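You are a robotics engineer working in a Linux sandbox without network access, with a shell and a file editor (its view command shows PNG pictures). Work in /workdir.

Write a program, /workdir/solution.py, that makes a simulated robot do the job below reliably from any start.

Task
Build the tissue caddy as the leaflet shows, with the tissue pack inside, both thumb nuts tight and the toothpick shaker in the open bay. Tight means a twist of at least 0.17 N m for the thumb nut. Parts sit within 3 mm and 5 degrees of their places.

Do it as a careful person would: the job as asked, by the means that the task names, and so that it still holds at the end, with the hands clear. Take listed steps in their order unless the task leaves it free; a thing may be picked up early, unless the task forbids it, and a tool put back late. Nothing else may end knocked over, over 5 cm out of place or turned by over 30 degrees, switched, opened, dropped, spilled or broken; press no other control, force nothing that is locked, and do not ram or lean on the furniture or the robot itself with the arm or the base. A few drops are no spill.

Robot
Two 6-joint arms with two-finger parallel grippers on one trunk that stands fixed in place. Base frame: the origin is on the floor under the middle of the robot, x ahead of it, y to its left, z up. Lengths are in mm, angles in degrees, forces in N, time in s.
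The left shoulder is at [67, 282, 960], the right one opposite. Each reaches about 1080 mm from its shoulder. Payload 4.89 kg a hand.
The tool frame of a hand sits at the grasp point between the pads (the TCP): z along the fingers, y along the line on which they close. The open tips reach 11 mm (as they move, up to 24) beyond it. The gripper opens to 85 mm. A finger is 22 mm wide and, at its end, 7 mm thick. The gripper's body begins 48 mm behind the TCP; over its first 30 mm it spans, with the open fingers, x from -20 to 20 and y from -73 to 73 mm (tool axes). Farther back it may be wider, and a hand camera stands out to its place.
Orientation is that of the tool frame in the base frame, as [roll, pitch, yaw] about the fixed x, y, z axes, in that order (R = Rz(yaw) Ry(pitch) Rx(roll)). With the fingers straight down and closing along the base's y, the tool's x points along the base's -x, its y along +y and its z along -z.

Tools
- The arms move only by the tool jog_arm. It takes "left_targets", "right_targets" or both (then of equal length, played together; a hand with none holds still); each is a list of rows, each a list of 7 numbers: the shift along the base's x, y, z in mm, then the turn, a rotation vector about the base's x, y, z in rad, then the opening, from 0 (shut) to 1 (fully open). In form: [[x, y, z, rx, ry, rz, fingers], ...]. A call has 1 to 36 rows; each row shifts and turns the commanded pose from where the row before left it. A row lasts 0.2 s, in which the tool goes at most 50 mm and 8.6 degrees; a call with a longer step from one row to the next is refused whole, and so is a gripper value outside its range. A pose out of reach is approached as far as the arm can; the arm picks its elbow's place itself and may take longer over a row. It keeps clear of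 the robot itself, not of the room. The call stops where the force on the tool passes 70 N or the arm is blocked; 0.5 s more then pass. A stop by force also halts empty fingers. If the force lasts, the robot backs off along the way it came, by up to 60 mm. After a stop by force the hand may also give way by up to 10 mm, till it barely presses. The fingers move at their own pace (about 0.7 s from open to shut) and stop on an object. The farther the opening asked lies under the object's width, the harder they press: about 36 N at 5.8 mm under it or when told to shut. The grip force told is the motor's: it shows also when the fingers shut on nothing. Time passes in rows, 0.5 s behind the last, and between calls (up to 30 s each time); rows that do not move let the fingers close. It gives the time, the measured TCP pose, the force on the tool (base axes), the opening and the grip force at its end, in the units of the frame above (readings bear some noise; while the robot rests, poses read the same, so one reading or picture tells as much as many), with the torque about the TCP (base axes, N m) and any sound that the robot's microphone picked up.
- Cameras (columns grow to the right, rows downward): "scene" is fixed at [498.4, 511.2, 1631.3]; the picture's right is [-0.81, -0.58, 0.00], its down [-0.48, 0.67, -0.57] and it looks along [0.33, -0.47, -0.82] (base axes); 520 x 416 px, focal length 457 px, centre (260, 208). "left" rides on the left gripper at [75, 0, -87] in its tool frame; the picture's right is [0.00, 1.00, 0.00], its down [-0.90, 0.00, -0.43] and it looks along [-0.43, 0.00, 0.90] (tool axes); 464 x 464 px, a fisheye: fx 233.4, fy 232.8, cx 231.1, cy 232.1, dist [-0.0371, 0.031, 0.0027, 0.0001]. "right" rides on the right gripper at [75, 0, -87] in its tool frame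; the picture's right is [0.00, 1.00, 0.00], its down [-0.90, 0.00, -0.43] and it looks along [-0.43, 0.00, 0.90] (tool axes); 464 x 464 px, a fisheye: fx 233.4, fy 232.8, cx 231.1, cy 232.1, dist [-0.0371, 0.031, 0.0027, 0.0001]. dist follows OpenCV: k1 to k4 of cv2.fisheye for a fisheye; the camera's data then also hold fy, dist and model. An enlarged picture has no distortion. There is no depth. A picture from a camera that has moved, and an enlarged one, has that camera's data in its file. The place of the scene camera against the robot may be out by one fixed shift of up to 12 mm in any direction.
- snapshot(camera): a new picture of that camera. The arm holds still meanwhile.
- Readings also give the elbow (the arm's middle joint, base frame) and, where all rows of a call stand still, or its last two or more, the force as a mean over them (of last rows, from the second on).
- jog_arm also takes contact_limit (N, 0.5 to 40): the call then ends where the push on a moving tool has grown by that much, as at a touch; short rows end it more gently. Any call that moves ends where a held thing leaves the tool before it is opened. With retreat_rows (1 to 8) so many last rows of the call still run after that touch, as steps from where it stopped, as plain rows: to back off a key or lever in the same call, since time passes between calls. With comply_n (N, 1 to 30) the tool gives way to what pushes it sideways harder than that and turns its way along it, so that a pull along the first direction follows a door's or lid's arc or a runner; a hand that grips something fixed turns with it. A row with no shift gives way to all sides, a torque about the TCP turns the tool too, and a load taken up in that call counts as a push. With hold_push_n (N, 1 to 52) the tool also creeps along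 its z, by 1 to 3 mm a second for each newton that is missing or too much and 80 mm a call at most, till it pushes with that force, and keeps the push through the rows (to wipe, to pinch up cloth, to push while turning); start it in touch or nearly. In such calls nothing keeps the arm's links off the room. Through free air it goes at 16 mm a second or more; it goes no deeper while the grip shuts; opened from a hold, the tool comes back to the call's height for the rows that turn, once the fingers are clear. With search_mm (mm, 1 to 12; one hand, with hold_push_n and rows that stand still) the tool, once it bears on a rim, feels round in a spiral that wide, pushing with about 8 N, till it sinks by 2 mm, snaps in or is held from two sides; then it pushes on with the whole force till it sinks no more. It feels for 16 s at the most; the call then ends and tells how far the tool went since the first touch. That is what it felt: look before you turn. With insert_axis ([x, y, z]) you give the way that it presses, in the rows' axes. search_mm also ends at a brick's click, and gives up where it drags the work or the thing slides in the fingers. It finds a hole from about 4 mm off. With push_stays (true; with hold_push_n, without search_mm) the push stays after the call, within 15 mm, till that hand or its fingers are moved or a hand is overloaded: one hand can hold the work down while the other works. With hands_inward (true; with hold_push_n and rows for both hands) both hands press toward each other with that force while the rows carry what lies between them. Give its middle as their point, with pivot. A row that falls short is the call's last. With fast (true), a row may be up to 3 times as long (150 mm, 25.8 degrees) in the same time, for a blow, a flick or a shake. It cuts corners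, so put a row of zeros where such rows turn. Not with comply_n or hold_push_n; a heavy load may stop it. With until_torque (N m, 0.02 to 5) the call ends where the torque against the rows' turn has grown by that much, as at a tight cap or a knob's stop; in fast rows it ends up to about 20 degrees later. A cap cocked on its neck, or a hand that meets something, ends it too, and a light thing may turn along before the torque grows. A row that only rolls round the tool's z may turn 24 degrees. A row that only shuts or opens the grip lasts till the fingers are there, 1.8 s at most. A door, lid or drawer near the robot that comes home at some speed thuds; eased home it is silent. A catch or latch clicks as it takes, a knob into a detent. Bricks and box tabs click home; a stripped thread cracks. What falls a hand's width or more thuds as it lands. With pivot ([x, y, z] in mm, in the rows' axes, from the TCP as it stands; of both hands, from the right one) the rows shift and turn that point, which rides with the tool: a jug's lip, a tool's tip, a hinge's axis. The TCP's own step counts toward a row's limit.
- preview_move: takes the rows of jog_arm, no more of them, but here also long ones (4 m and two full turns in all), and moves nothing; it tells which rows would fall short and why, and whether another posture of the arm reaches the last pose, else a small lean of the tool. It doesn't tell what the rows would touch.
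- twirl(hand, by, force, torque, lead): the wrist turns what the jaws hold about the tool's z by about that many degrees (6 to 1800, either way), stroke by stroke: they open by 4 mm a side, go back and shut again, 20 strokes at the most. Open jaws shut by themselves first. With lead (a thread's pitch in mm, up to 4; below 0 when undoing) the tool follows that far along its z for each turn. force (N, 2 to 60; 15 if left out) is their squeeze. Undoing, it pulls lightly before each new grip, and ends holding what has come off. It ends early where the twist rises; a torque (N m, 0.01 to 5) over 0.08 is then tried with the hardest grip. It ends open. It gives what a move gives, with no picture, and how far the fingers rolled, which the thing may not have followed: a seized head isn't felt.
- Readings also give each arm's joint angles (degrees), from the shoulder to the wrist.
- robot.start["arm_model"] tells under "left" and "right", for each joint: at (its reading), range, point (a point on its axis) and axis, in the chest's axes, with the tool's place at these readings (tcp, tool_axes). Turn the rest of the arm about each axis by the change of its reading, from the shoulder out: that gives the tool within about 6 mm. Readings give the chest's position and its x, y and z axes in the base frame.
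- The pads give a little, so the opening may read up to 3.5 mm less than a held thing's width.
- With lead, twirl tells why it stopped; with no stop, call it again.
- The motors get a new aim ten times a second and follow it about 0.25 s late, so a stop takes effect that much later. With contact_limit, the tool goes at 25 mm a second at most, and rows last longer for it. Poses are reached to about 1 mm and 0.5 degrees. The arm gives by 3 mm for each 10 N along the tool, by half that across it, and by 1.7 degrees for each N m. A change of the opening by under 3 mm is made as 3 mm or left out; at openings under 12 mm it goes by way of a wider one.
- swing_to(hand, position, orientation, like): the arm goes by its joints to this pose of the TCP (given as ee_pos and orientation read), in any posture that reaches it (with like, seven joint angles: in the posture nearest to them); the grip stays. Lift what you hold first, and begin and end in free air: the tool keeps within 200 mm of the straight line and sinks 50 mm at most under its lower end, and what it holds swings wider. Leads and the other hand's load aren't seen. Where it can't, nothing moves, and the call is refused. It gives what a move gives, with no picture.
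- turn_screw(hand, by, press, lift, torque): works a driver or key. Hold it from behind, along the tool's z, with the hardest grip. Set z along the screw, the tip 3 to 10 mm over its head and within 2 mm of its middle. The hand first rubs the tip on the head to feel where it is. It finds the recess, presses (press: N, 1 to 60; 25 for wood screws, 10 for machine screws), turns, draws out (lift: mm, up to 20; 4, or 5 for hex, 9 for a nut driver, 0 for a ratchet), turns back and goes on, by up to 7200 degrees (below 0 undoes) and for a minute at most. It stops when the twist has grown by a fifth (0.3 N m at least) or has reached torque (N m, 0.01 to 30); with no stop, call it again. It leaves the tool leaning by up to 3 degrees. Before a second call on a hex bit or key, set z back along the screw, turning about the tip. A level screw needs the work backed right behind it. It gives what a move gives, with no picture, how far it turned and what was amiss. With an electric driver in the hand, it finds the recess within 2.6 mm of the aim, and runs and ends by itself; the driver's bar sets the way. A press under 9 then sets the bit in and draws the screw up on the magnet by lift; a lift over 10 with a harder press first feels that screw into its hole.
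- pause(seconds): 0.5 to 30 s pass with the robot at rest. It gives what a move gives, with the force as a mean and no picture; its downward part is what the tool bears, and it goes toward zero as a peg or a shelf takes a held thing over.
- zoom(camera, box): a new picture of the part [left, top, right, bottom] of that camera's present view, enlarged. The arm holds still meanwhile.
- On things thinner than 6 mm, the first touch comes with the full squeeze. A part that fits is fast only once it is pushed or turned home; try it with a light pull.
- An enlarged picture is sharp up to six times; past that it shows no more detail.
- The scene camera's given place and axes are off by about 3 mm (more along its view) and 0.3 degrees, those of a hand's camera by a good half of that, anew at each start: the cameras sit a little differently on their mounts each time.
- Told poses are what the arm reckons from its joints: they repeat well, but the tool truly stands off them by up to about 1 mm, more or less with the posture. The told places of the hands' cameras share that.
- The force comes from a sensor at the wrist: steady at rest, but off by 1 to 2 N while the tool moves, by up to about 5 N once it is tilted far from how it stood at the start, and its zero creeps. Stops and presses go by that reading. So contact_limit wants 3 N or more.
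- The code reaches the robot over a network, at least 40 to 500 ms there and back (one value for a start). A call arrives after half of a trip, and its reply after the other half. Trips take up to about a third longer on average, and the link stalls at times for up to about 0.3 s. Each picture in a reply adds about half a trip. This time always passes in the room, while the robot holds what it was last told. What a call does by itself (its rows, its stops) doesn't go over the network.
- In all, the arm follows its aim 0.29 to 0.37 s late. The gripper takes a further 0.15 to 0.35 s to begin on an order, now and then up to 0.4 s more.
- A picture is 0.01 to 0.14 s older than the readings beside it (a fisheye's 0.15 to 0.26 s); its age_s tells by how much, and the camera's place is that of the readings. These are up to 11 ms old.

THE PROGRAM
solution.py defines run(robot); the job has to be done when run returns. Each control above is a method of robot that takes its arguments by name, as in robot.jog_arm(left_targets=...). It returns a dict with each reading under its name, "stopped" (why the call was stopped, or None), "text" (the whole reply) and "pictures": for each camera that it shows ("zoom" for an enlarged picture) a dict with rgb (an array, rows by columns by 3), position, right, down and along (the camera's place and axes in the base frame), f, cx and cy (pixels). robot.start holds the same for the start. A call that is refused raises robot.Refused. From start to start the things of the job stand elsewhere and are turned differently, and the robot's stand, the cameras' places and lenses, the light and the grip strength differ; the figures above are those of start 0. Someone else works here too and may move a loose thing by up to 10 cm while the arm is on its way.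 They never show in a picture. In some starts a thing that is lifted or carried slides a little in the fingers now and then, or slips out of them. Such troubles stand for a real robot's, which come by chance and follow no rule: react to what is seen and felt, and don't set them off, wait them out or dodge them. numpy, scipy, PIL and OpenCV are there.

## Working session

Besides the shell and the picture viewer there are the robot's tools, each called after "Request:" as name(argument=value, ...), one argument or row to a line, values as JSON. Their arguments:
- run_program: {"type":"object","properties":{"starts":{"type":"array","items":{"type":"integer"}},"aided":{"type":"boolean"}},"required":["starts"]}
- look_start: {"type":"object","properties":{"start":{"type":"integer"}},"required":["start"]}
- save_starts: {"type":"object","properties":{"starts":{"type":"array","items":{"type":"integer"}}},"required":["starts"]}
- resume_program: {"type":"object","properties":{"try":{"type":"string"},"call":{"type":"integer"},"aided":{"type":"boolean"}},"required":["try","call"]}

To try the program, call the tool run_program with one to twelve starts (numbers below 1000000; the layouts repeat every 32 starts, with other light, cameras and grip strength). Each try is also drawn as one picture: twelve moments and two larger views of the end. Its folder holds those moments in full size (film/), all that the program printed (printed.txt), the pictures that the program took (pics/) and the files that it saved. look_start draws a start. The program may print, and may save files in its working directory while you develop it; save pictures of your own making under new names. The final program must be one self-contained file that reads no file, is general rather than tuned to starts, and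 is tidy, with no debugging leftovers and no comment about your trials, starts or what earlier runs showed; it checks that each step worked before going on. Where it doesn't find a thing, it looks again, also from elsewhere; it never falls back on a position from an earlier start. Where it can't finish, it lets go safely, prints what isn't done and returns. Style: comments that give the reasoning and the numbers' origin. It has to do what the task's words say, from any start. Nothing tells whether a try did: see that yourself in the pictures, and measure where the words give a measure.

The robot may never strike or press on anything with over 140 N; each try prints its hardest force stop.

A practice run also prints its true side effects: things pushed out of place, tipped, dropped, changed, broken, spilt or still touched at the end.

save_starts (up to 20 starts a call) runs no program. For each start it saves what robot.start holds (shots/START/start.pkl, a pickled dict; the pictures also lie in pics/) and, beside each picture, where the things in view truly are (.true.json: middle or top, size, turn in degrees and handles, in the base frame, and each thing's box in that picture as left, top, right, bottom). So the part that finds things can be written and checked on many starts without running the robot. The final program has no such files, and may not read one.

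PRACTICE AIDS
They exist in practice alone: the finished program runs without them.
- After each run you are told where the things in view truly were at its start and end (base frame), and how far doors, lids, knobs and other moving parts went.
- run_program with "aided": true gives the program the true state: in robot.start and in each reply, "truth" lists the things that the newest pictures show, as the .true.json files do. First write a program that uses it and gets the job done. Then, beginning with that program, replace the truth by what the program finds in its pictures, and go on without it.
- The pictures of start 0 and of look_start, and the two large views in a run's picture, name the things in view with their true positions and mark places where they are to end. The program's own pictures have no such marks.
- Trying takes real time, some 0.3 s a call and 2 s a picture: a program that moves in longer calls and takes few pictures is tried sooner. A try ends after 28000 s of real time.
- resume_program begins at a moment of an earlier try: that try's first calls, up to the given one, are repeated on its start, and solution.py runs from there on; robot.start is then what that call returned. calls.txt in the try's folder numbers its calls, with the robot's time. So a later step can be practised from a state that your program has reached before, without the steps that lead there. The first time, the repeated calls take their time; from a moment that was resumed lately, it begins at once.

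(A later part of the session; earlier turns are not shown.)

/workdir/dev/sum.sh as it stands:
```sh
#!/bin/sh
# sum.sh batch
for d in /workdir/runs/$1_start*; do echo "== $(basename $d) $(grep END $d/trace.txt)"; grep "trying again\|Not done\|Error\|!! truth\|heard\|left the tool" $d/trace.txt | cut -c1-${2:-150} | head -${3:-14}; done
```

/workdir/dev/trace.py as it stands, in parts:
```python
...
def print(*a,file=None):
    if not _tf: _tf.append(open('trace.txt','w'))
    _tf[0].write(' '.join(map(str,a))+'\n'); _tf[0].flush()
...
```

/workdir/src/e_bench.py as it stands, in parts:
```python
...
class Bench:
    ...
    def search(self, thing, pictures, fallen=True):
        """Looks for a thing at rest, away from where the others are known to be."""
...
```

Request:
run_program(
  starts=[104,105,106,107,108,109,110,111,76,77,78,79],
  aided=true,
)

```text
start 104: the program ran to its end; ended at 1132 s after 394 calls; force stops 0; side effects: none; picture: runs/029_start104/film.png
truly, at the start (base frame, mm): caddy frame middle [978.0, -121.0, 787.0], turned -98.0 degrees; cross panel middle [736.0, 73.0, 779.0], turned -10.0 degrees; cross panel middle [751.0, 168.0, 779.0], turned -10.0 degrees; cross panel middle [762.0, 231.0, 779.0], turned -10.0 degrees; long panel middle [767.0, 263.0, 779.0], turned -10.0 degrees; long panel middle [746.0, 137.0, 779.0], turned -10.0 degrees; short panel middle [741.0, 105.0, 779.0], turned -10.0 degrees; short panel middle [757.0, 200.0, 779.0], turned -10.0 degrees; tissue pack middle [816.0, -324.0, 765.0], turned -71.0 degrees; slotted lid middle [951.0, -363.0, 756.0], turned -102.0 degrees; toothpick shaker middle [791.0, -63.0, 783.0], turned 62.0 degrees; thumb nut middle [856.0, 100.0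, 747.0], turned -171.0 degrees; thumb nut middle [755.0, -426.0, 747.0], turned -66.0 degrees; panel stand middle [751.0, 168.0, 753.0], turned -100.0 degrees; lid rest middle [951.0, -363.0, 746.0], turned -102.0 degrees
truly, at the end (base frame, mm): caddy frame middle [714.0, -91.0, 787.0], turned -91.0 degrees; cross panel middle [713.0, -136.0, 787.0], turned -1.0 degrees; cross panel middle [715.0, 14.0, 787.0], turned -1.0 degrees; cross panel middle [713.0, -197.0, 787.0], turned -1.0 degrees; long panel middle [674.0, -61.0, 787.0], turned -91.0 degrees; long panel middle [754.0, -63.0, 787.0], turned -91.0 degrees; short panel middle [673.0, -166.0, 787.0], turned -91.0 degrees; short panel middle [753.0, -167.0, 787.0], turned -91.0 degrees; tissue pack middle [716.0, -61.0, 781.0], turned 89.0 degrees; slotted lid middle [714.0, -61.0, 822.0], turned -91.0 degrees; toothpick shaker middle [714.0, -166.0, 799.0], turned 126.0 degrees; thumb nut middle [753.0, -137.0, 833.0], turned -98.0 degrees; thumb nut middle [675.0, 14.0, 833.0], turned 90.0 degrees; panel stand middle [751.0, 168.0, 753.0], turned -99.0 degrees

start 105: the program ran to its end; ended at 984 s after 356 calls; force stops 0; side effects: none; picture: runs/029_start105/film.png
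truly, at the start (base frame, mm): caddy frame middle [874.0, -11.0, 787.0], turned 107.0 degrees; cross panel middle [908.0, 174.0, 779.0], turned 30.0 degrees; cross panel middle [860.0, 257.0, 779.0], turned 30.0 degrees; cross panel middle [828.0, 312.0, 779.0], turned 30.0 degrees; long panel middle [812.0, 340.0, 779.0], turned 30.0 degrees; long panel middle [876.0, 229.0, 779.0], turned 30.0 degrees; short panel middle [892.0, 202.0, 779.0], turned 30.0 degrees; short panel middle [844.0, 285.0, 779.0], turned 30.0 degrees; tissue pack middle [780.0, -272.0, 765.0], turned -38.0 degrees; slotted lid middle [929.0, -296.0, 756.0], turned -85.0 degrees; toothpick shaker middle [649.0, 101.0, 783.0], turned -107.0 degrees; thumb nut middle [619.0, 32.0, 747.0], turned 92.0 degrees; thumb nut middle [720.0, 84.0, 747.0], turned -68.0 degrees; panel stand middle [860.0, 257.0, 753.0], turned -60.0 degrees
truly, at the end (base frame, mm): caddy frame middle [786.0, -13.0, 787.0], turned 73.0 degrees; cross panel middle [800.0, 30.0, 787.0], turned -17.0 degrees; cross panel middle [757.0, -114.0, 787.0], turned -17.0 degrees; cross panel middle [817.0, 87.0, 787.0], turned -17.0 degrees; long panel middle [739.0, -31.0, 787.0], turned -107.0 degrees; long panel middle [816.0, -52.0, 787.0], turned -107.0 degrees; short panel middle [846.0, 47.0, 787.0], turned -107.0 degrees; short panel middle [769.0, 70.0, 787.0], turned -107.0 degrees; tissue pack middle [777.0, -42.0, 781.0], turned 74.0 degrees; slotted lid middle [778.0, -41.0, 822.0], turned 73.0 degrees; toothpick shaker middle [808.0, 58.0, 799.0], turned 136.0 degrees; thumb nut middle [761.0, 42.0, 833.0], turned -126.0 degrees; thumb nut middle [794.0, -125.0, 833.0], turned 62.0 degrees; panel stand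 middle [861.0, 256.0, 753.0], turned -60.0 degrees

start 106: the program ran to its end; ended at 1086 s after 360 calls; force stops 0; side effects: none; picture: runs/029_start106/film.png
truly, at the start (base frame, mm): caddy frame middle [915.0, -84.0, 787.0], turned 93.0 degrees; cross panel middle [889.0, 128.0, 779.0], turned -13.0 degrees; cross panel middle [911.0, 221.0, 779.0], turned -13.0 degrees; cross panel middle [925.0, 284.0, 779.0], turned -13.0 degrees; long panel middle [932.0, 315.0, 779.0], turned -13.0 degrees; long panel middle [904.0, 190.0, 779.0], turned -13.0 degrees; short panel middle [896.0, 159.0, 779.0], turned -13.0 degrees; short panel middle [918.0, 253.0, 779.0], turned -13.0 degrees; tissue pack middle [660.0, -306.0, 765.0], turned -74.0 degrees; slotted lid middle [920.0, -365.0, 756.0], turned -83.0 degrees; toothpick shaker middle [764.0, -126.0, 783.0], turned -97.0 degrees; thumb nut middle [664.0, 222.0, 747.0], turned 1.0 degrees; thumb nut middle [641.0, -156.0, 747.0], turned -104.0 degrees; black tray middle [215.0, 830.0, 755.0], turned 0.0 degrees; lid rest middle [920.0, -365.0, 746.0], turned -83.0 degrees
truly, at the end (base frame, mm): caddy frame middle [765.0, 55.0, 787.0], turned 117.0 degrees; cross panel middle [745.0, 94.0, 787.0], turned 27.0 degrees; cross panel middle [813.0, -39.0, 787.0], turned 27.0 degrees; cross panel middle [718.0, 148.0, 787.0], turned 27.0 degrees; long panel middle [814.0, 45.0, 787.0], turned -63.0 degrees; long panel middle [743.0, 10.0, 787.0], turned -63.0 degrees; short panel middle [767.0, 139.0, 787.0], turned -63.0 degrees; short panel middle [696.0, 103.0, 787.0], turned -63.0 degrees; tissue pack middle [779.0, 28.0, 781.0], turned -62.0 degrees; slotted lid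 middle [779.0, 28.0, 822.0], turned -63.0 degrees; toothpick shaker middle [730.0, 121.0, 799.0], turned 22.0 degrees; thumb nut middle [709.0, 77.0, 833.0], turned 91.0 degrees; thumb nut middle [849.0, -21.0, 833.0], turned 7.0 degrees

start 107: the program ran to its end; ended at 1043 s after 394 calls; force stops 0; side effects: none; picture: runs/029_start107/film.png
truly, at the start (base frame, mm): caddy frame middle [860.0, -37.0, 787.0], turned -104.0 degrees; cross panel middle [824.0, 185.0, 779.0], turned 4.0 degrees; cross panel middle [817.0, 280.0, 779.0], turned 4.0 degrees; cross panel middle [812.0, 344.0, 779.0], turned 4.0 degrees; long panel middle [810.0, 376.0, 779.0], turned 4.0 degrees; long panel middle [819.0, 248.0, 779.0], turned 4.0 degrees; short panel middle [822.0, 216.0, 779.0], turned 4.0 degrees; short panel middle [815.0, 312.0, 779.0], turned 4.0 degrees; tissue pack middle [690.0, -245.0, 765.0], turned -137.0 degrees; slotted lid middle [847.0, -313.0, 756.0], turned -105.0 degrees; toothpick shaker middle [967.0, 142.0, 783.0], turned 45.0 degrees; thumb nut middle [671.0, 30.0, 747.0], turned -31.0 degrees; thumb nut middle [1006.0, -211.0, 747.0], turned 177.0 degrees; lid rest middle [847.0, -313.0, 746.0], turned -105.0 degrees; black tray middle [215.0, 880.0, 755.0], turned 0.0 degrees
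truly, at the end (base frame, mm): caddy frame middle [776.0, -20.0, 787.0], turned -112.0 degrees; cross panel middle [760.0, -62.0, 787.0], turned -22.0 degrees; cross panel middle [817.0, 77.0, 787.0], turned -22.0 degrees; cross panel middle [738.0, -117.0, 787.0], turned -22.0 degrees; long panel middle [751.0, 23.0, 787.0], turned 68.0 degrees; short panel middle [712.0, -74.0, 787.0], turned -112.0 degrees; short panel middle [785.0, -105.0, 787.0], turned -112.0 degrees; tissue pack middle [789.0, 6.0, 781.0], turned -112.0 degrees; slotted lid middle [788.0, 8.0, 822.0], turned -112.0 degrees; toothpick shaker middle [749.0, -89.0, 799.0], turned 133.0 degrees; thumb nut middle [779.0, 92.0, 833.0], turned 91.0 degrees; thumb nut middle [797.0, -77.0, 833.0], turned -24.0 degrees; panel stand middle [817.0, 279.0, 753.0], turned -86.0 degrees; lid rest middle [847.0, -313.0, 746.0], turned -105.0 degrees

start 108: the program ran to its end; ended at 1325 s after 418 calls; force stops 0; side effects: none; picture: runs/029_start108/film.png
truly, at the start (base frame, mm): caddy frame middle [820.0, -103.0, 787.0], turned -87.0 degrees; cross panel middle [781.0, 142.0, 779.0], turned -37.0 degrees; cross panel middle [838.0, 219.0, 779.0], turned -37.0 degrees; cross panel middle [876.0, 271.0, 779.0], turned -37.0 degrees; long panel middle [895.0, 296.0, 779.0], turned -37.0 degrees; long panel middle [819.0, 194.0, 779.0], turned -37.0 degrees; short panel middle [800.0, 168.0, 779.0], turned -37.0 degrees; short panel middle [857.0, 245.0, 779.0], turned -37.0 degrees; tissue pack middle [754.0, -409.0, 765.0], turned -160.0 degrees; slotted lid middle [895.0, -334.0, 756.0], turned -95.0 degrees; toothpick shaker middle [648.0, 78.0, 783.0], turned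 -32.0 degrees; thumb nut middle [714.0, -12.0, 747.0], turned 134.0 degrees; thumb nut middle [934.0, 1.0, 747.0], turned -52.0 degrees; panel stand middle [838.0, 219.0, 753.0], turned -127.0 degrees; lid rest middle [895.0, -334.0, 746.0], turned -95.0 degrees
truly, at the end (base frame, mm): caddy frame middle [752.0, -41.0, 787.0], turned -111.0 degrees; cross panel middle [715.0, -140.0, 787.0], turned -21.0 degrees; cross panel middle [791.0, 56.0, 787.0], turned -21.0 degrees; cross panel middle [737.0, -84.0, 787.0], turned -21.0 degrees; long panel middle [726.0, 1.0, 787.0], turned -111.0 degrees; long panel middle [801.0, -28.0, 787.0], turned -111.0 degrees; short panel middle [689.0, -97.0, 787.0], turned -111.0 degrees; short panel middle [763.0, -125.0, 787.0], turned -111.0 degrees; tissue pack middle [764.0, -14.0, 781.0], turned -111.0 degrees; slotted lid middle [764.0, -13.0, 822.0], turned -111.0 degrees; toothpick shaker middle [726.0, -112.0, 799.0], turned -144.0 degrees; thumb nut middle [753.0, 71.0, 833.0], turned 96.0 degrees; thumb nut middle [774.0, -98.0, 833.0], turned 44.0 degrees; panel stand middle [838.0, 219.0, 753.0], turned -127.0 degrees

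start 109: the program ran to its end; ended at 2543 s after 996 calls; force stops 0; side effects: none; picture: runs/029_start109/film.png
truly, at the start (base frame, mm): caddy frame middle [794.0, -21.0, 787.0], turned 169.0 degrees; cross panel middle [869.0, 139.0, 779.0], turned 31.0 degrees; cross panel middle [820.0, 222.0, 779.0], turned 31.0 degrees; cross panel middle [787.0, 277.0, 779.0], turned 31.0 degrees; long panel middle [771.0, 304.0, 779.0], turned 31.0 degrees; long panel middle [836.0, 194.0, 779.0], turned 31.0 degrees; short panel middle [853.0, 167.0, 779.0], turned 31.0 degrees; short panel middle [804.0, 249.0, 779.0], turned 31.0 degrees; tissue pack middle [775.0, -208.0, 765.0], turned 88.0 degrees; slotted lid middle [948.0, -342.0, 756.0], turned -74.0 degrees; toothpick shaker middle [984.0, 41.0, 783.0], turned -151.0 degrees; thumb nut middle [924.0, -154.0, 747.0], turned 160.0 degrees; thumb nut middle [669.0, -287.0, 747.0], turned 169.0 degrees; panel stand middle [820.0, 222.0, 753.0], turned -59.0 degrees
truly, at the end (base frame, mm): caddy frame middle [748.0, -36.0, 787.0], turned -152.0 degrees; cross panel middle [709.0, -58.0, 787.0], turned -62.0 degrees; cross panel middle [841.0, 12.0, 787.0], turned -62.0 degrees; cross panel middle [656.0, -85.0, 787.0], turned -62.0 degrees; long panel middle [755.0, 13.0, 787.0], turned 28.0 degrees; long panel middle [793.0, -58.0, 787.0], turned 28.0 degrees; short panel middle [663.0, -36.0, 787.0], turned 28.0 degrees; short panel middle [701.0, -106.0, 787.0], turned 28.0 degrees; tissue pack middle [774.0, -22.0, 781.0], turned 27.0 degrees; slotted lid middle [775.0, -21.0, 822.0], turned 28.0 degrees; toothpick shaker middle [984.0, 41.0, 783.0], turned -151.0 degrees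; thumb nut middle [850.0, -161.0, 747.0], turned 162.0 degrees; thumb nut middle [669.0, -287.0, 747.0], turned 169.0 degrees; panel stand middle [821.0, 221.0, 753.0], turned -59.0 degrees

start 110: the program ran to its end; ended at 1479 s after 599 calls; force stops 0; side effects: none; picture: runs/029_start110/film.png
truly, at the start (base frame, mm): caddy frame middle [882.0, -8.0, 787.0], turned -85.0 degrees; cross panel middle [849.0, 169.0, 779.0], turned 1.0 degrees; cross panel middle [848.0, 265.0, 779.0], turned 1.0 degrees; cross panel middle [847.0, 329.0, 779.0], turned 1.0 degrees; long panel middle [847.0, 361.0, 779.0], turned 1.0 degrees; long panel middle [848.0, 233.0, 779.0], turned 1.0 degrees; short panel middle [849.0, 201.0, 779.0], turned 1.0 degrees; short panel middle [848.0, 297.0, 779.0], turned 1.0 degrees; tissue pack middle [726.0, -265.0, 765.0], turned 165.0 degrees; slotted lid middle [899.0, -282.0, 756.0], turned -76.0 degrees; toothpick shaker middle [718.0, -43.0, 783.0], turned -10.0 degrees; thumb nut middle [736.0, 166.0, 747.0], turned 168.0 degrees; thumb nut middle [683.0, 17.0, 747.0], turned -23.0 degrees; panel stand middle [848.0, 265.0, 753.0], turned -89.0 degrees; lid rest middle [899.0, -282.0, 746.0], turned -76.0 degrees
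truly, at the end (base frame, mm): caddy frame middle [779.0, -10.0, 787.0], turned -107.0 degrees; cross panel middle [766.0, -53.0, 787.0], turned -17.0 degrees; cross panel middle [810.0, 90.0, 787.0], turned -17.0 degrees; cross panel middle [749.0, -110.0, 787.0], turned -17.0 degrees; long panel middle [749.0, 31.0, 787.0], turned -107.0 degrees; long panel middle [826.0, 8.0, 787.0], turned -107.0 degrees; short panel middle [719.0, -69.0, 787.0], turned -107.0 degrees; short panel middle [795.0, -92.0, 787.0], turned -107.0 degrees; tissue pack middle [787.0, 20.0, 781.0], turned -106.0 degrees; slotted lid middle [788.0, 20.0, 822.0], turned 73.0 degrees; toothpick shaker middle [757.0, -81.0, 799.0], turned -21.0 degrees; thumb nut middle [804.0, -64.0, 833.0], turned -63.0 degrees; thumb nut middle [771.0, 102.0, 833.0], turned 114.0 degrees; panel stand middle [848.0, 264.0, 753.0], turned -89.0 degrees

start 111: the program ran to its end; ended at 1369 s after 457 calls; force stops 0; side effects: none; picture: runs/029_start111/film.png
truly, at the start (base frame, mm): caddy frame middle [910.0, 27.0, 787.0], turned 97.0 degrees; cross panel middle [668.0, 215.0, 779.0], turned -32.0 degrees; cross panel middle [720.0, 296.0, 779.0], turned -32.0 degrees; cross panel middle [754.0, 350.0, 779.0], turned -32.0 degrees; long panel middle [771.0, 377.0, 779.0], turned -32.0 degrees; long panel middle [702.0, 269.0, 779.0], turned -32.0 degrees; short panel middle [685.0, 242.0, 779.0], turned -32.0 degrees; short panel middle [737.0, 323.0, 779.0], turned -32.0 degrees; tissue pack middle [758.0, -260.0, 765.0], turned 69.0 degrees; slotted lid middle [926.0, -218.0, 756.0], turned -121.0 degrees; toothpick shaker middle [719.0, -114.0, 783.0], turned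 128.0 degrees; thumb nut middle [746.0, 63.0, 747.0], turned -89.0 degrees; thumb nut middle [788.0, 50.0, 747.0], turned 175.0 degrees; panel stand middle [720.0, 296.0, 753.0], turned -122.0 degrees
truly, at the end (base frame, mm): caddy frame middle [770.0, -34.0, 787.0], turned 74.0 degrees; cross panel middle [783.0, 9.0, 787.0], turned -16.0 degrees; cross panel middle [742.0, -135.0, 787.0], turned -15.0 degrees; cross panel middle [799.0, 67.0, 787.0], turned -16.0 degrees; long panel middle [802.0, -73.0, 787.0], turned -106.0 degrees; long panel middle [724.0, -52.0, 787.0], turned -106.0 degrees; short panel middle [829.0, 27.0, 787.0], turned -106.0 degrees; short panel middle [752.0, 49.0, 787.0], turned -106.0 degrees; tissue pack middle [763.0, -63.0, 781.0], turned 75.0 degrees; slotted lid middle [763.0, -62.0, 822.0], turned -106.0 degrees; toothpick shaker middle [791.0, 39.0, 799.0], turned 152.0 degrees; thumb nut middle [744.0, 20.0, 833.0], turned 28.0 degrees; thumb nut middle [781.0, -146.0, 833.0], turned -121.0 degrees; panel stand middle [719.0, 296.0, 753.0], turned -122.0 degrees

start 76: the program ran to its end; ended at 1341 s after 432 calls; force stops 0; side effects: none; picture: runs/029_start76/film.png
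truly, at the start (base frame, mm): caddy frame middle [820.0, -103.0, 787.0], turned -87.0 degrees; cross panel middle [781.0, 142.0, 779.0], turned -37.0 degrees; cross panel middle [838.0, 219.0, 779.0], turned -37.0 degrees; cross panel middle [876.0, 271.0, 779.0], turned -37.0 degrees; long panel middle [895.0, 296.0, 779.0], turned -37.0 degrees; long panel middle [819.0, 194.0, 779.0], turned -37.0 degrees; short panel middle [800.0, 168.0, 779.0], turned -37.0 degrees; short panel middle [857.0, 245.0, 779.0], turned -37.0 degrees; tissue pack middle [754.0, -409.0, 765.0], turned -160.0 degrees; slotted lid middle [895.0, -334.0, 756.0], turned -95.0 degrees; toothpick shaker middle [648.0, 78.0, 783.0], turned -32.0 degrees; thumb nut middle [714.0, -12.0, 747.0], turned 134.0 degrees; thumb nut middle [934.0, 1.0, 747.0], turned -52.0 degrees; lid rest middle [895.0, -334.0, 746.0], turned -95.0 degrees; panel stand middle [838.0, 219.0, 753.0], turned -127.0 degrees
truly, at the end (base frame, mm): caddy frame middle [754.0, -45.0, 787.0], turned -111.0 degrees; cross panel middle [739.0, -88.0, 787.0], turned -21.0 degrees; cross panel middle [793.0, 52.0, 787.0], turned -21.0 degrees; cross panel middle [717.0, -144.0, 787.0], turned -21.0 degrees; long panel middle [728.0, -3.0, 787.0], turned -111.0 degrees; long panel middle [803.0, -32.0, 787.0], turned -111.0 degrees; short panel middle [690.0, -102.0, 787.0], turned -111.0 degrees; short panel middle [764.0, -130.0, 787.0], turned -111.0 degrees; tissue pack middle [766.0, -18.0, 781.0], turned -111.0 degrees; slotted lid middle [765.0, -18.0, 822.0], turned -111.0 degrees; toothpick shaker middle [728.0, -117.0, 799.0], turned -144.0 degrees; thumb nut middle [776.0, -102.0, 833.0], turned 120.0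 degrees; thumb nut middle [755.0, 67.0, 833.0], turned 84.0 degrees; panel stand middle [838.0, 219.0, 753.0], turned -127.0 degrees

start 77: the program ran to its end; ended at 1195 s after 416 calls; force stops 0; side effects: none; picture: runs/029_start77/film.png
truly, at the start (base frame, mm): caddy frame middle [794.0, -21.0, 787.0], turned 169.0 degrees; cross panel middle [869.0, 139.0, 779.0], turned 31.0 degrees; cross panel middle [820.0, 222.0, 779.0], turned 31.0 degrees; cross panel middle [787.0, 277.0, 779.0], turned 31.0 degrees; long panel middle [771.0, 304.0, 779.0], turned 31.0 degrees; long panel middle [836.0, 194.0, 779.0], turned 31.0 degrees; short panel middle [853.0, 167.0, 779.0], turned 31.0 degrees; short panel middle [804.0, 249.0, 779.0], turned 31.0 degrees; tissue pack middle [775.0, -208.0, 765.0], turned 88.0 degrees; slotted lid middle [948.0, -342.0, 756.0], turned -74.0 degrees; toothpick shaker middle [984.0, 41.0, 783.0], turned -151.0 degrees; thumb nut middle [924.0, -154.0, 747.0], turned 160.0 degrees; thumb nut middle [669.0, -287.0, 747.0], turned 169.0 degrees; panel stand middle [820.0, 222.0, 753.0], turned -59.0 degrees
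truly, at the end (base frame, mm): caddy frame middle [728.0, -15.0, 787.0], turned 175.0 degrees; cross panel middle [683.0, -11.0, 787.0], turned -95.0 degrees; cross panel middle [833.0, -24.0, 787.0], turned -95.0 degrees; cross panel middle [623.0, -6.0, 787.0], turned -95.0 degrees; long panel middle [761.0, 22.0, 787.0], turned -5.0 degrees; long panel middle [754.0, -57.0, 787.0], turned -5.0 degrees; short panel middle [657.0, 31.0, 787.0], turned -5.0 degrees; short panel middle [650.0, -49.0, 787.0], turned -5.0 degrees; tissue pack middle [758.0, -18.0, 781.0], turned -4.0 degrees; slotted lid middle [758.0, -17.0, 822.0], turned -5.0 degrees; toothpick shaker middle [654.0, -8.0, 799.0], turned -135.0 degrees; thumb nut middle [680.0, -52.0, 833.0], turned -158.0 degrees; thumb nut middle [836.0, 16.0, 833.0], turned -95.0 degrees; panel stand middle [820.0, 222.0, 753.0], turned -60.0 degrees

start 78: the program ran to its end; ended at 1330 s after 449 calls; force stops 0; side effects: none; picture: runs/029_start78/film.png
truly, at the start (base frame, mm): caddy frame middle [882.0, -8.0, 787.0], turned -85.0 degrees; cross panel middle [849.0, 169.0, 779.0], turned 1.0 degrees; cross panel middle [848.0, 265.0, 779.0], turned 1.0 degrees; cross panel middle [847.0, 329.0, 779.0], turned 1.0 degrees; long panel middle [847.0, 361.0, 779.0], turned 1.0 degrees; long panel middle [848.0, 233.0, 779.0], turned 1.0 degrees; short panel middle [849.0, 201.0, 779.0], turned 1.0 degrees; short panel middle [848.0, 297.0, 779.0], turned 1.0 degrees; tissue pack middle [726.0, -265.0, 765.0], turned 165.0 degrees; slotted lid middle [899.0, -282.0, 756.0], turned -76.0 degrees; toothpick shaker middle [718.0, -43.0, 783.0], turned -10.0 degrees; thumb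 nut middle [736.0, 166.0, 747.0], turned 168.0 degrees; thumb nut middle [683.0, 17.0, 747.0], turned -23.0 degrees; black tray middle [215.0, 880.0, 755.0], turned 0.0 degrees
truly, at the end (base frame, mm): caddy frame middle [780.0, -9.0, 787.0], turned -107.0 degrees; cross panel middle [811.0, 92.0, 787.0], turned -17.0 degrees; cross panel middle [768.0, -52.0, 787.0], turned -17.0 degrees; cross panel middle [750.0, -109.0, 787.0], turned -17.0 degrees; long panel middle [751.0, 32.0, 787.0], turned -107.0 degrees; long panel middle [828.0, 9.0, 787.0], turned -107.0 degrees; short panel middle [720.0, -70.0, 787.0], turned -107.0 degrees; short panel middle [797.0, -92.0, 787.0], turned -107.0 degrees; tissue pack middle [789.0, 20.0, 781.0], turned -106.0 degrees; slotted lid middle [789.0, 19.0, 822.0], turned 73.0 degrees; toothpick shaker middle [759.0, -81.0, 799.0], turned -127.0 degrees; thumb nut middle [772.0, 103.0, 833.0], turned -127.0 degrees; thumb nut middle [806.0, -63.0, 833.0], turned 98.0 degrees; panel stand middle [848.0, 266.0, 753.0], turned -89.0 degrees

start 79: the program ran to its end; ended at 1109 s after 420 calls; force stops 0; side effects: none; picture: runs/029_start79/film.png
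truly, at the start (base frame, mm): caddy frame middle [910.0, 27.0, 787.0], turned 97.0 degrees; cross panel middle [668.0, 215.0, 779.0], turned -32.0 degrees; cross panel middle [720.0, 296.0, 779.0], turned -32.0 degrees; cross panel middle [754.0, 350.0, 779.0], turned -32.0 degrees; long panel middle [771.0, 377.0, 779.0], turned -32.0 degrees; long panel middle [702.0, 269.0, 779.0], turned -32.0 degrees; short panel middle [685.0, 242.0, 779.0], turned -32.0 degrees; short panel middle [737.0, 323.0, 779.0], turned -32.0 degrees; tissue pack middle [758.0, -260.0, 765.0], turned 69.0 degrees; slotted lid middle [926.0, -218.0, 756.0], turned -121.0 degrees; toothpick shaker middle [719.0, -114.0, 783.0], turned 128.0 degrees; thumb nut middle [746.0, 63.0, 747.0], turned -89.0 degrees; thumb nut middle [788.0, 50.0, 747.0], turned 175.0 degrees; panel stand middle [720.0, 296.0, 753.0], turned -122.0 degrees
truly, at the end (base frame, mm): caddy frame middle [781.0, 36.0, 787.0], turned 107.0 degrees; cross panel middle [750.0, 136.0, 787.0], turned 17.0 degrees; cross panel middle [812.0, -64.0, 787.0], turned 17.0 degrees; cross panel middle [768.0, 79.0, 787.0], turned 18.0 degrees; long panel middle [828.0, 20.0, 787.0], turned -73.0 degrees; long panel middle [752.0, -5.0, 787.0], turned -73.0 degrees; short panel middle [796.0, 120.0, 787.0], turned -73.0 degrees; short panel middle [720.0, 95.0, 787.0], turned -72.0 degrees; tissue pack middle [788.0, 6.0, 781.0], turned 108.0 degrees; slotted lid middle [790.0, 8.0, 822.0], turned -73.0 degrees; toothpick shaker middle [759.0, 109.0, 799.0], turned -121.0 degrees; thumb nut middle [850.0, -52.0, 833.0], turned 16.0 degrees; thumb nut middle [729.0, 67.0, 833.0], turned -64.0 degrees; panel stand middle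 [719.0, 295.0, 753.0], turned -122.0 degrees
```

```bash
cd /workdir && sh dev/sum.sh 029 140 12
```

```text
== 029_start104 END [394 1132s] 100 pictures, cpu 26
== 029_start105 END [356 984s] 91 pictures, cpu 27
== 029_start106 END [360 1086s] 91 pictures, cpu 25
== 029_start107 END [394 1043s] 98 pictures, cpu 26
      !! truth rack [817. 280. 753.] yaw -86.0 tilt 0 off [-1.67 -7.    0.  ] 0
== 029_start108 END [418 1325s] 105 pictures, cpu 37
      !! truth cross panel [ 713. -141.  873.] yaw -21.0 tilt 0 off [  0.19   0.33 -14.41] 0
      !! truth tissue pack [760. -17. 876.] yaw -111.0 tilt 1 off [-1.14 -1.81 -6.4 ] -0
      !! truth long panel [799. -29. 881.] yaw -111.0 tilt 1 off [ 0.36 -0.15 -6.46] -1
      !! truth shaker [ 723. -114.  893.] yaw -145.0 tilt 1 off [-0.55 -2.07 -7.1 ] 0
== 029_start109 END [996 2543s] 317 pictures, cpu 178
      !! truth frame [748. -36. 787.] yaw -152.0 tilt 0 off [3.26 4.12 0.  ] -1
trying again: no grasp of the thumb nut suits its place
trying again: no grasp of the thumb nut suits its place
trying again: no grasp of the thumb nut suits its place
trying again: no grasp of the thumb nut suits its place
trying again: no grasp of the thumb nut suits its place
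trying again: no grasp of the thumb nut suits its place
trying again: no grasp of the thumb nut suits its place
trying again: no grasp of the thumb nut suits its place
Not done: the thumb nuts and all that follows it in the leaflet, because no grasp of the thumb nut suits its place.
== 029_start110 END [599 1479s] 132 pictures, cpu 41
trying again: the short panel doesn't go home
      !! truth short panel [702. 422. 948.] yaw 0.0 tilt 0 off [-0.06  1.37 -6.91] 2
      !! truth short panel [702. 422. 949.] yaw 0.0 tilt 0 off [-0.16  1.77 -5.91] 2
      !! truth short panel [795. -90. 881.] yaw -106.0 tilt 0 off [ 1.83  1.37 -6.21] 1
trying again: the short panel doesn't go home
trying again: the short panel doesn't go home
    [412 829s] jog_arm >> heard: thud | stopped in row 10 (left hand): the held thing left the tool; the commanded pose is now the measured 
trying again: the left arm was stopped: stopped in row 10 (left hand): the held thing left the tool; the commanded pose is now the measured 
      !! truth short panel [702. 326. 742.] yaw -11.0 tilt 90 off [ -26.29   55.42 -157.35] 21
      !! truth short panel [794. -92. 877.] yaw -107.0 tilt 180 off [  0.45  -0.25 -10.25] 0
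      !! truth short panel [794. -92. 787.] yaw -107.0 tilt 180 off [ 1.07 -0.94  0.18] 0
    [476 958s] jog_arm >> stopped in row 15 (right hand): the held thing left the tool; the commanded pose is now the measured one
== 029_start111 END [457 1369s] 114 pictures, cpu 53
      !! truth tissue pack [ 758. -260.  765.] yaw 69.0 tilt 0 off [-4.62 -2.14 -0.  ] -1
      !! truth cross panel [668. 215. 779.] yaw -32.0 tilt 0 off [-2.86  2.84  3.29] 1
      !! truth cross panel [720. 296. 779.] yaw -32.0 tilt 0 off [-2.46  2.89  3.26] 1
      !! truth cross panel [754. 350. 779.] yaw -32.0 tilt 0 off [-2.87  2.92  3.25] 1
      !! truth long panel [771. 377. 779.] yaw -32.0 tilt 0 off [-3.07  2.94  3.24] 1
      !! truth long panel [702. 269. 779.] yaw -32.0 tilt 0 off [-3.26  2.87  3.27] 1
      !! truth short panel [685. 242. 779.] yaw -32.0 tilt 0 off [-3.06  2.85  3.28] 1
      !! truth short panel [737. 323. 779.] yaw -32.0 tilt 0 off [-2.66  2.9   3.25] 1
      !! truth thumb nut [768. 144. 747.] yaw -177.0 tilt 0 off [18.72 80.12 -0.5 ] 0
trying again: the thumb nut isn't where it was
== 029_start76 END [432 1341s] 114 pictures, cpu 39
trying again: the stud can't be made out
== 029_start77 END [416 1194s] 112 pictures, cpu 27
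    [147 316s] jog_arm >> heard: thud | stopped in row 10 (right hand): the held thing left the tool; the commanded pose is now the measured
trying again: the right arm was stopped: stopped in row 10 (right hand): the held thing left the tool; the commanded pose is now the measure
      !! truth tissue pack [ 771. -178.  765.] yaw 73.0 tilt 0 off [   2.75  -34.59 -124.7 ] 15
    [285 614s] jog_arm >> stopped in row 16 (right hand): the held thing left the tool; the commanded pose is now the measured one
trying again: the right arm was stopped: stopped in row 16 (right hand): the held thing left the tool; the commanded pose is now the measure
      !! truth lid [791.  -7. 829.] yaw -17.0 tilt 14 off [ 28.25 -50.33 -43.96] -11
    [323 696s] jog_arm >> stopped in row 4 (right hand): the held thing left the tool; the commanded pose is now the measured one
trying again: the right arm was stopped: stopped in row 4 (right hand): the held thing left the tool; the commanded pose is now the measured
      !! truth thumb nut [ 669. -287.  747.] yaw 176.0 tilt 0 off [  0.23  -1.74 -24.  ] 0
== 029_start78 END [449 1329s] 120 pictures, cpu 40
    [300 697s] jog_arm >> stopped in row 15 (right hand): the held thing left the tool; the commanded pose is now the measured one
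trying again: the right arm was stopped: stopped in row 15 (right hand): the held thing left the tool; the commanded pose is now the measure
      !! truth lid [ 838. -127.  793.] yaw -11.0 tilt 35 off [ 23.71 -19.94 -80.05] -5
trying again: the lid isn't where it was
    [355 831s] jog_arm >> heard: thud | stopped in row 15 (left hand): the held thing left the tool; the commanded pose is now the measured 
trying again: the left arm was stopped: stopped in row 15 (left hand): the held thing left the tool; the commanded pose is now the measured 
      !! truth thumb nut [724. 140. 747.] yaw 132.0 tilt 0 off [ 39.04 119.43  -0.5 ] 0
== 029_start79 END [420 1109s] 112 pictures, cpu 40
      !! truth tissue pack [ 736. -310.  765.] yaw 65.0 tilt 0 off [-23.38 -49.9   -0.  ] -5
trying again: the tissue pack isn't where it was
```

```bash
cd /workdir && for d in runs/0[12]*_*; do [ -f $d/trace.txt ] && awk -v d=$(basename $d) '/^\[[0-9]+ [0-9]+s\] (fit|fit_nut|set_aside|bring_frame|put_away|calibrate)/{last=$0} /!! truth frame/{print d, last, "=>", substr($0,10,95)}' $d/trace.txt; done | cut -c1-170 | head -30; echo; grep -A75 "fit short panel" runs/029_start110/trace.txt | grep -v "best\|TOUCH" | cut -c1-175 | sed -n 18,70p
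```

```text
021_start33 [17 34s] set_aside shaker  => truth frame [774.   4. 787.] yaw -111.0 tilt 0 off [ 2.52  4.06 -1.93] -1
021_start33 [339 799s] fit_nut thumb nut  => truth frame [747. 186. 787.] yaw -34.0 tilt 0 off [-28.67 194.01  -2.25] -14
021_start33 [360 849s] fit_nut thumb nut  => truth frame [739. 186. 810.] yaw -13.0 tilt 43 off [-7.72  0.53 20.75] 21
021_start33 [360 849s] fit_nut thumb nut  => truth frame [724. 133. 788.] yaw -11.0 tilt 1 off [-22.72 -52.47  -1.25] 23
021_start33 [379 895s] fit_nut thumb nut  => truth frame [681. 195. 804.] yaw 38.0 tilt 19 off [-43.81  61.32  14.75] -41
021_start33 [379 895s] fit_nut thumb nut  => truth frame [506. 205.  48.] yaw 174.0 tilt 172 off [-218.81   71.32 -741.25] 5
021_start35 [145 277s] fit tissue pack  => truth frame [741.  53. 787.] yaw -19.0 tilt 0 off [-0.77 -3.92 -2.25] -1
022_start34 [288 999s] fit_nut thumb nut  => truth frame [747.  13. 787.] yaw -10.0 tilt 0 off [ 5.68 -0.51  0.  ] -4
024_start5 [144 597s] fit shaker  => truth frame [703. -50. 787.] yaw 111.0 tilt 0 off [-2.24 -1.02  0.  ] -3
024_start6 [150 478s] set_aside thumb nut => truth frame [743. -22. 787.] yaw -128.0 tilt 0 off [-27.76   3.47   0.  ] -14
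025_start67 [439 1270s] fit shaker  => truth frame [776.   6. 787.] yaw -110.0 tilt 0 off [0.05 0.93 0.  ] -3
025_start72 [35 81s] set_aside shaker  => truth frame [ 860. -128.  787.] yaw -108.0 tilt 0 off [ 68.05 -19.1    0.  ] -19
029_start109 [29 64s] bring_frame  => truth frame [748. -36. 787.] yaw -152.0 tilt 0 off [3.26 4.12 0.  ] -1

      fit pine78 p[76, 75] 0.90 n123 d [ 0.57  0.09 -9.62 -0.   -0.02 -0.03] 
   in hand [ 0.08 -0.74 56.44 -0.03  0.3   1.24] frame (776.51,-10.40,740.00) yaw -107.22 tilt 0.00
   [264 524s] settled [ 0.02 -0.18 -0.66 -0.03  0.1  -0.08]
  [265 529s] lower left 32.0 -> 26.5 left [792.8, -93.7, 873.6] [180.0, 0.2, 74.1] F [-1.1, -0.3, 0.1] T [0.05, -0.07, 0.02] w 4.8 21.8
   [268 534s] settled [-0.24  0.15  0.04 -0.03  0.1  -0.18]
  [269 540s] lower left 32.0 -> 25.8 left [793.1, -92.9, 873.6] [-180.0, 0.2, 74.2] F [-1.2, 0.2, 0.4] T [-0.01, -0.04, 0.01] w 4.8 21.4
   [273 545s] settled [-0.01 -0.03 -0.16 -0.03  0.1  -0.18]
  [274 551s] lower left 32.0 -> 24.4 left [794.5, -94.5, 875.2] [-180.0, 0.2, 74.2] F [-0.8, 0.0, 0.2] T [0.01, -0.09, 0.02] w 4.8 21.3
trying again: the short panel doesn't go home
[274 551s] recover 
[275 552s] find_again frame
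      !! truth short panel [702. 422. 948.] yaw 0.0 tilt 0 off [-0.06  1.37 -6.91] 2
      !! truth short panel [702. 422. 949.] yaw 0.0 tilt 0 off [-0.16  1.77 -5.91] 2
   found (777.62,-7.73,740.00) yaw -107.48 tilt 0.00
[280 565s] fit short panel 
      !! truth short panel [795. -90. 881.] yaw -106.0 tilt 0 off [ 1.83  1.37 -6.21] 1
      fit walnut273 p[80, 79] 0.85 n211 d [-0.97 -2.54 -0.25  0.03  0.01  0.24] [-0.99  0.01 -0.38  0.   -0.05 -0.03]
      fit pine78 p[80, 79] 0.95 n125 d [ 0.1   0.22  5.59  0.   -0.1  -0.01] 
   in hand [ 0.13 -0.54 61.73 -0.05  0.17  1.22] frame (776.66,-10.30,740.00) yaw -107.24 tilt 0.00
   [297 595s] settled [ 0.   -0.06 -0.37  0.15  0.07  0.18]
  [298 600s] lower left 32.0 -> 26.4 left [793.0, -93.8, 878.7] [-179.8, 0.1, 73.7] F [-0.4, 0.4, -0.8] T [-0.07, -0.12, -0.04] w 5.1 21.3
   [310 618s] settled [-0.28 -0.   -0.26 -0.05  0.07 -0.02]
  [311 624s] lower left 32.0 -> 26.0 left [792.7, -93.7, 879.0] [-180.0, 0.1, 73.9] F [-0.2, -0.2, 0.6] T [0.05, -0.08, -0.01] w 5.1 21.3
   [313 626s] settled [-0.16  0.16 -0.26 -0.05  0.07 -0.02]
  [314 632s] lower left 32.0 -> 25.9 left [792.6, -94.9, 879.1] [-179.9, 0.1, 73.9] F [-0.7, 0.6, -0.1] T [-0.02, -0.06, 0.02] w 4.8 21.2
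   [319 639s] settled [ 0.2  -0.06  0.13 -0.05  0.07 -0.02]
  [320 645s] lower left 32.0 -> 25.5 left [793.1, -92.7, 879.1] [-180.0, 0.1, 73.9] F [-0.5, -0.2, 0.6] T [-0.01, -0.04, 0.0] w 4.8 21.4
   [337 670s] settled [ 0.35 -0.6   0.83  0.05 -0.13 -0.22]
  [338 675s] lower left 32.0 -> 24.7 left [793.2, -93.9, 879.2] [-179.9, 0.4, 74.1] F [-1.1, 0.1, 0.0] T [0.0, -0.04, 0.0] w 4.8 21.2
trying again: the short panel doesn't go home
[338 675s] recover 
[339 677s] find_again frame
   found (777.32,-7.95,740.00) yaw -107.48 tilt 0.00
[344 689s] fit short panel 
      fit walnut273 p[84, 83] 0.87 n212 d [-0.74 -2.33 -0.13  0.05 -0.01  0.21] [-0.54 -0.3  -2.26  0.07 -0.07 -0.01]
      fit pine78 p[84, 83] 0.90 n112 d [-0.94 -0.11  0.54  0.    0.26 -0.1 ] 
   in hand [-0.54 -0.66 62.08 -0.05  0.39  1.13] frame (776.57,-10.32,740.00) yaw -107.27 tilt 0.00
   [352 708s] settled [-0.02  0.07 -0.53 -0.06 -0.11 -0.04]
  [353 713s] lower left 32.0 -> 27.4 left [793.2, -92.9, 878.2] [-179.9, 0.4, 73.8] F [-1.0, -0.3, -0.6] T [0.07, -0.1, -0.06] w 5.1 21.7
   [357 719s] settled [-0.07  0.07 -0.82 -0.06 -0.01 -0.04]
  [358 725s] lower left 32.0 -> 27.4 left [792.6, -94.3, 878.5] [-179.9, 0.4, 73.8] F [-0.9, 0.3, -1.2] T [0.0, -0.11, -0.05] w 5.1 21.3
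   [372 746s] settled [ 0.05  0.12 -0.44 -0.06 -0.01 -0.04]
  [373 751s] lower left 32.0 -> 26.3 left [793.3, -92.5, 879.2] [-179.9, 0.5, 73.9] F [-1.1, -0.7, -0.1] T [-0.02, -0.09, 0.02] w 4.8 21.1
   [381 763s] settled [ 0.13  0.02  0.27  0.04  0.09 -0.14]
  [382 768s] lower left 32.0 -> 25.8 left [793.4, -93.0, 879.0] [-179.9, 0.3, 73.9] F [-1.1, 0.1, 0.0] T [-0.01, -0.04, 0.0] w 5.1 22.0
   [387 776s] settled [ 0.09  0.06 -0.23  0.04  0.09 -0.14]
  [388 781s] lower left 32.0 -> 26.4 left [793.1, -92.8, 878.9] [-179.9, 0.3, 73.9] F [-0.3, 0.6, 0.1] T [-0.11, -0.08, -0.03] w 5.1 22.2
trying again: the short panel doesn't go home
[388 781s] recover 
[389 783s] find_again frame
   found (777.49,-8.02,740.00) yaw -107.50 tilt 0.00
[394 795s] put_away left short panel
  [397 804s] lower left 29.0 -> 26.1 left [701.4, 421.8, 802.9] [-179.9, 0.6, 179.9] F [-0.7, 0.2, 0.8] T [-0.05, -0.11, 0.02] w 4.8 21.5
```

```bash
cd /workdir && cat > dev/miss.py <<'EOF'
import re,glob,sys,numpy as np
rows=[]
for b in sys.argv[1:]:
  for d in sorted(glob.glob(f'/workdir/runs/{b}_*')):
    name=None;cur=None
    for l in open(d+'/trace.txt'):
        m=re.match(r'\[\d+ \d+s\] fit (.*?) *$',l)
        if m: name=m[1]
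        m=re.match(r'   in hand \[(.*?)\]',l)
        if m: cur=dict(d=d[-12:],name=name,v=np.array(m[1].split(),float),t=[]); rows.append(cur)
        m=re.search(r'lower (left|right) 32.0 -> ([\d.]+)',l)
        if m and cur: cur['t'].append(float(m[2])); cur['arm']=m[1]
np.set_printoptions(precision=2,suppress=True,linewidth=170)
for n in sorted({r['name'] for r in rows}):
    R=[r for r in rows if r['name']==n and r['t']]
    if not R: continue
    V=np.array([r['v'] for r in R]); miss=[r for r in R if r['t'][0]<30.5]
    print(n,len(R),'missed',len(miss),'mean',V.mean(0)[[1,3,5]],'sd',V.std(0)[[1,3,5]])
    for r in miss: print('    ',r['d'],r['arm'],r['v'],r['t'])
EOF
python3 dev/miss.py 028 029; grep -B12 -m1 "in hand \[ 0.08 -0.74" runs/029_start110/trace.txt | cut -c1-175; grep "mount" runs/029_start110/trace.txt
```

```text
cross panel 40 missed 1 mean [-0.14  0.    0.04] sd [0.37 0.03 0.14]
     029_start111 left [ 0.56 -0.23 57.28  0.06 -0.19  0.16] [26.1, 32.8]
lid 12 missed 12 mean [10.67 -0.1  -0.05] sd [30.45  0.47  0.18]
     029_start104 right [ -0.14 -31.95  24.61  -0.16   0.18   0.1 ] [24.7]
     029_start105 right [-0.52 32.8  23.65 -0.54  0.41 -0.09] [25.1]
     029_start106 right [ 0.94 31.26 25.5  -0.48  0.21  0.05] [25.4]
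     029_start107 right [ 0.29 32.88 24.25 -0.16  0.09 -0.07] [25.2]
     029_start108 right [ 0.08 31.29 23.69 -0.22 -0.05  0.22] [25.0]
     029_start109 right [ 0.55 32.3  24.49 -0.17 -0.13 -0.07] [25.7]
     029_start110 right [ 2.18 33.11 26.8  -0.55 19.83 -0.51] [20.1]
     029_start111 right [  0.22 -32.15  24.3    0.    -0.08  -0.01] [25.1]
     /029_start76 right [-1.02 31.4  24.83 -0.12 -0.11  0.11] [25.4]
     /029_start77 left [ -0.1  -32.77  25.21   1.28  -0.83  -0.19] [24.9]
     /029_start78 right [ 2.23 32.55 28.32 -0.31 19.73  0.05] [24.9]
     /029_start79 right [  1.01 -32.69  24.64   0.18  -0.16  -0.22] [24.5]
long panel 27 missed 1 mean [-0.15  0.01 -0.06] sd [0.42 0.03 0.09]
     029_start109 left [ 1.06 -0.51 66.31 -0.01  1.09 -0.07] [29.5, 32.0]
shaker 11 missed 0 mean [-0.09 -0.02 13.7 ] sd [ 0.42  0.24 29.54]
short panel 31 missed 5 mean [-0.15  0.01  0.19] sd [0.46 0.03 0.46]
     029_start107 left [ 0.32 -0.26 59.9  -0.    0.11  0.76] [26.2, 31.8]
     029_start110 left [ 0.08 -0.74 56.44 -0.03  0.3   1.24] [26.5, 25.8, 24.4]
     029_start110 left [ 0.13 -0.54 61.73 -0.05  0.17  1.22] [26.4, 26.0, 25.9, 25.5, 24.7]
     029_start110 left [-0.54 -0.66 62.08 -0.05  0.39  1.13] [27.4, 27.4, 26.3, 25.8, 26.4]
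     029_start111 left [ 0.74 -0.41 57.21  0.01 -0.05  0.34] [25.7, 32.0]
tissue pack 12 missed 0 mean [-0.31  0.06  0.18] sd [0.65 0.05 0.73]
  [245 492s] opening 14.0 left [716.3, -70.4, 813.7] [-179.8, -0.3, 73.0] F [-0.7, 0.7, 0.0] T [-0.1, -0.08, 0.04] w 14.1 0.0
      best pine78 p[72] 0.79 n23 d [ 0.37 -0.12  0.   -0.   -0.    0.63]
   MISFIT short panel [0.   0.39 0.63]
[248 495s] fit short panel 
[248 495s] stand_up short panel
   grasp short panel   14.0  left [846.68 295.03 805.56] (0.6886244938719972, array([ 0.01,  0.05, -0.  ])) goal (792.51,-93.83,756.00) yaw -107.34 tilt 0.00
      best pine78 p[73] 0.67 n62 d [ 0.73 -0.32  0.17  0.09 -0.    0.57]
  [253 505s] opening -2.0 left [847.5, 294.5, 805.6] [179.6, 0.3, -178.6] F [-0.3, 0.3, 0.3] T [0.0, -0.04, 0.02] w 4.8 21.3
      best pine78 p[74] 0.51 n39 d [ 1.03 -0.83  0.    0.   -0.   -1.13]
      best pine78 p[76, 75] 0.92 n120 d [ 2.29  0.07 -3.91 -0.    0.04 -0.01]
      fit walnut273 p[76, 75] 0.86 n209 d [-0.18 -0.05 -0.44  0.04  0.02  0.12] [-1.26 -0.33 -1.    0.01 -0.07 -0.02]
      fit pine78 p[76, 75] 0.90 n123 d [ 0.57  0.09 -9.62 -0.   -0.02 -0.03] 
   in hand [ 0.08 -0.74 56.44 -0.03  0.3   1.24] frame (776.51,-10.40,740.00) yaw -107.22 tilt 0.00
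   mount [ 1.62  2.13 -2.8  -0.08 -0.1   0.05] [-0.68 -1.01 -0.68  0.01 -0.07 -0.05] (881.30,-9.35,740.00) yaw -84.99 tilt 0.00
   mount [ 1.2   1.98 -2.4  -0.04  0.04 -0.04] [-0.71 -1.5  -0.41 -0.06 -0.08 -0.  ] (776.72,-10.04,740.00) yaw -107.29 tilt 0.00
```

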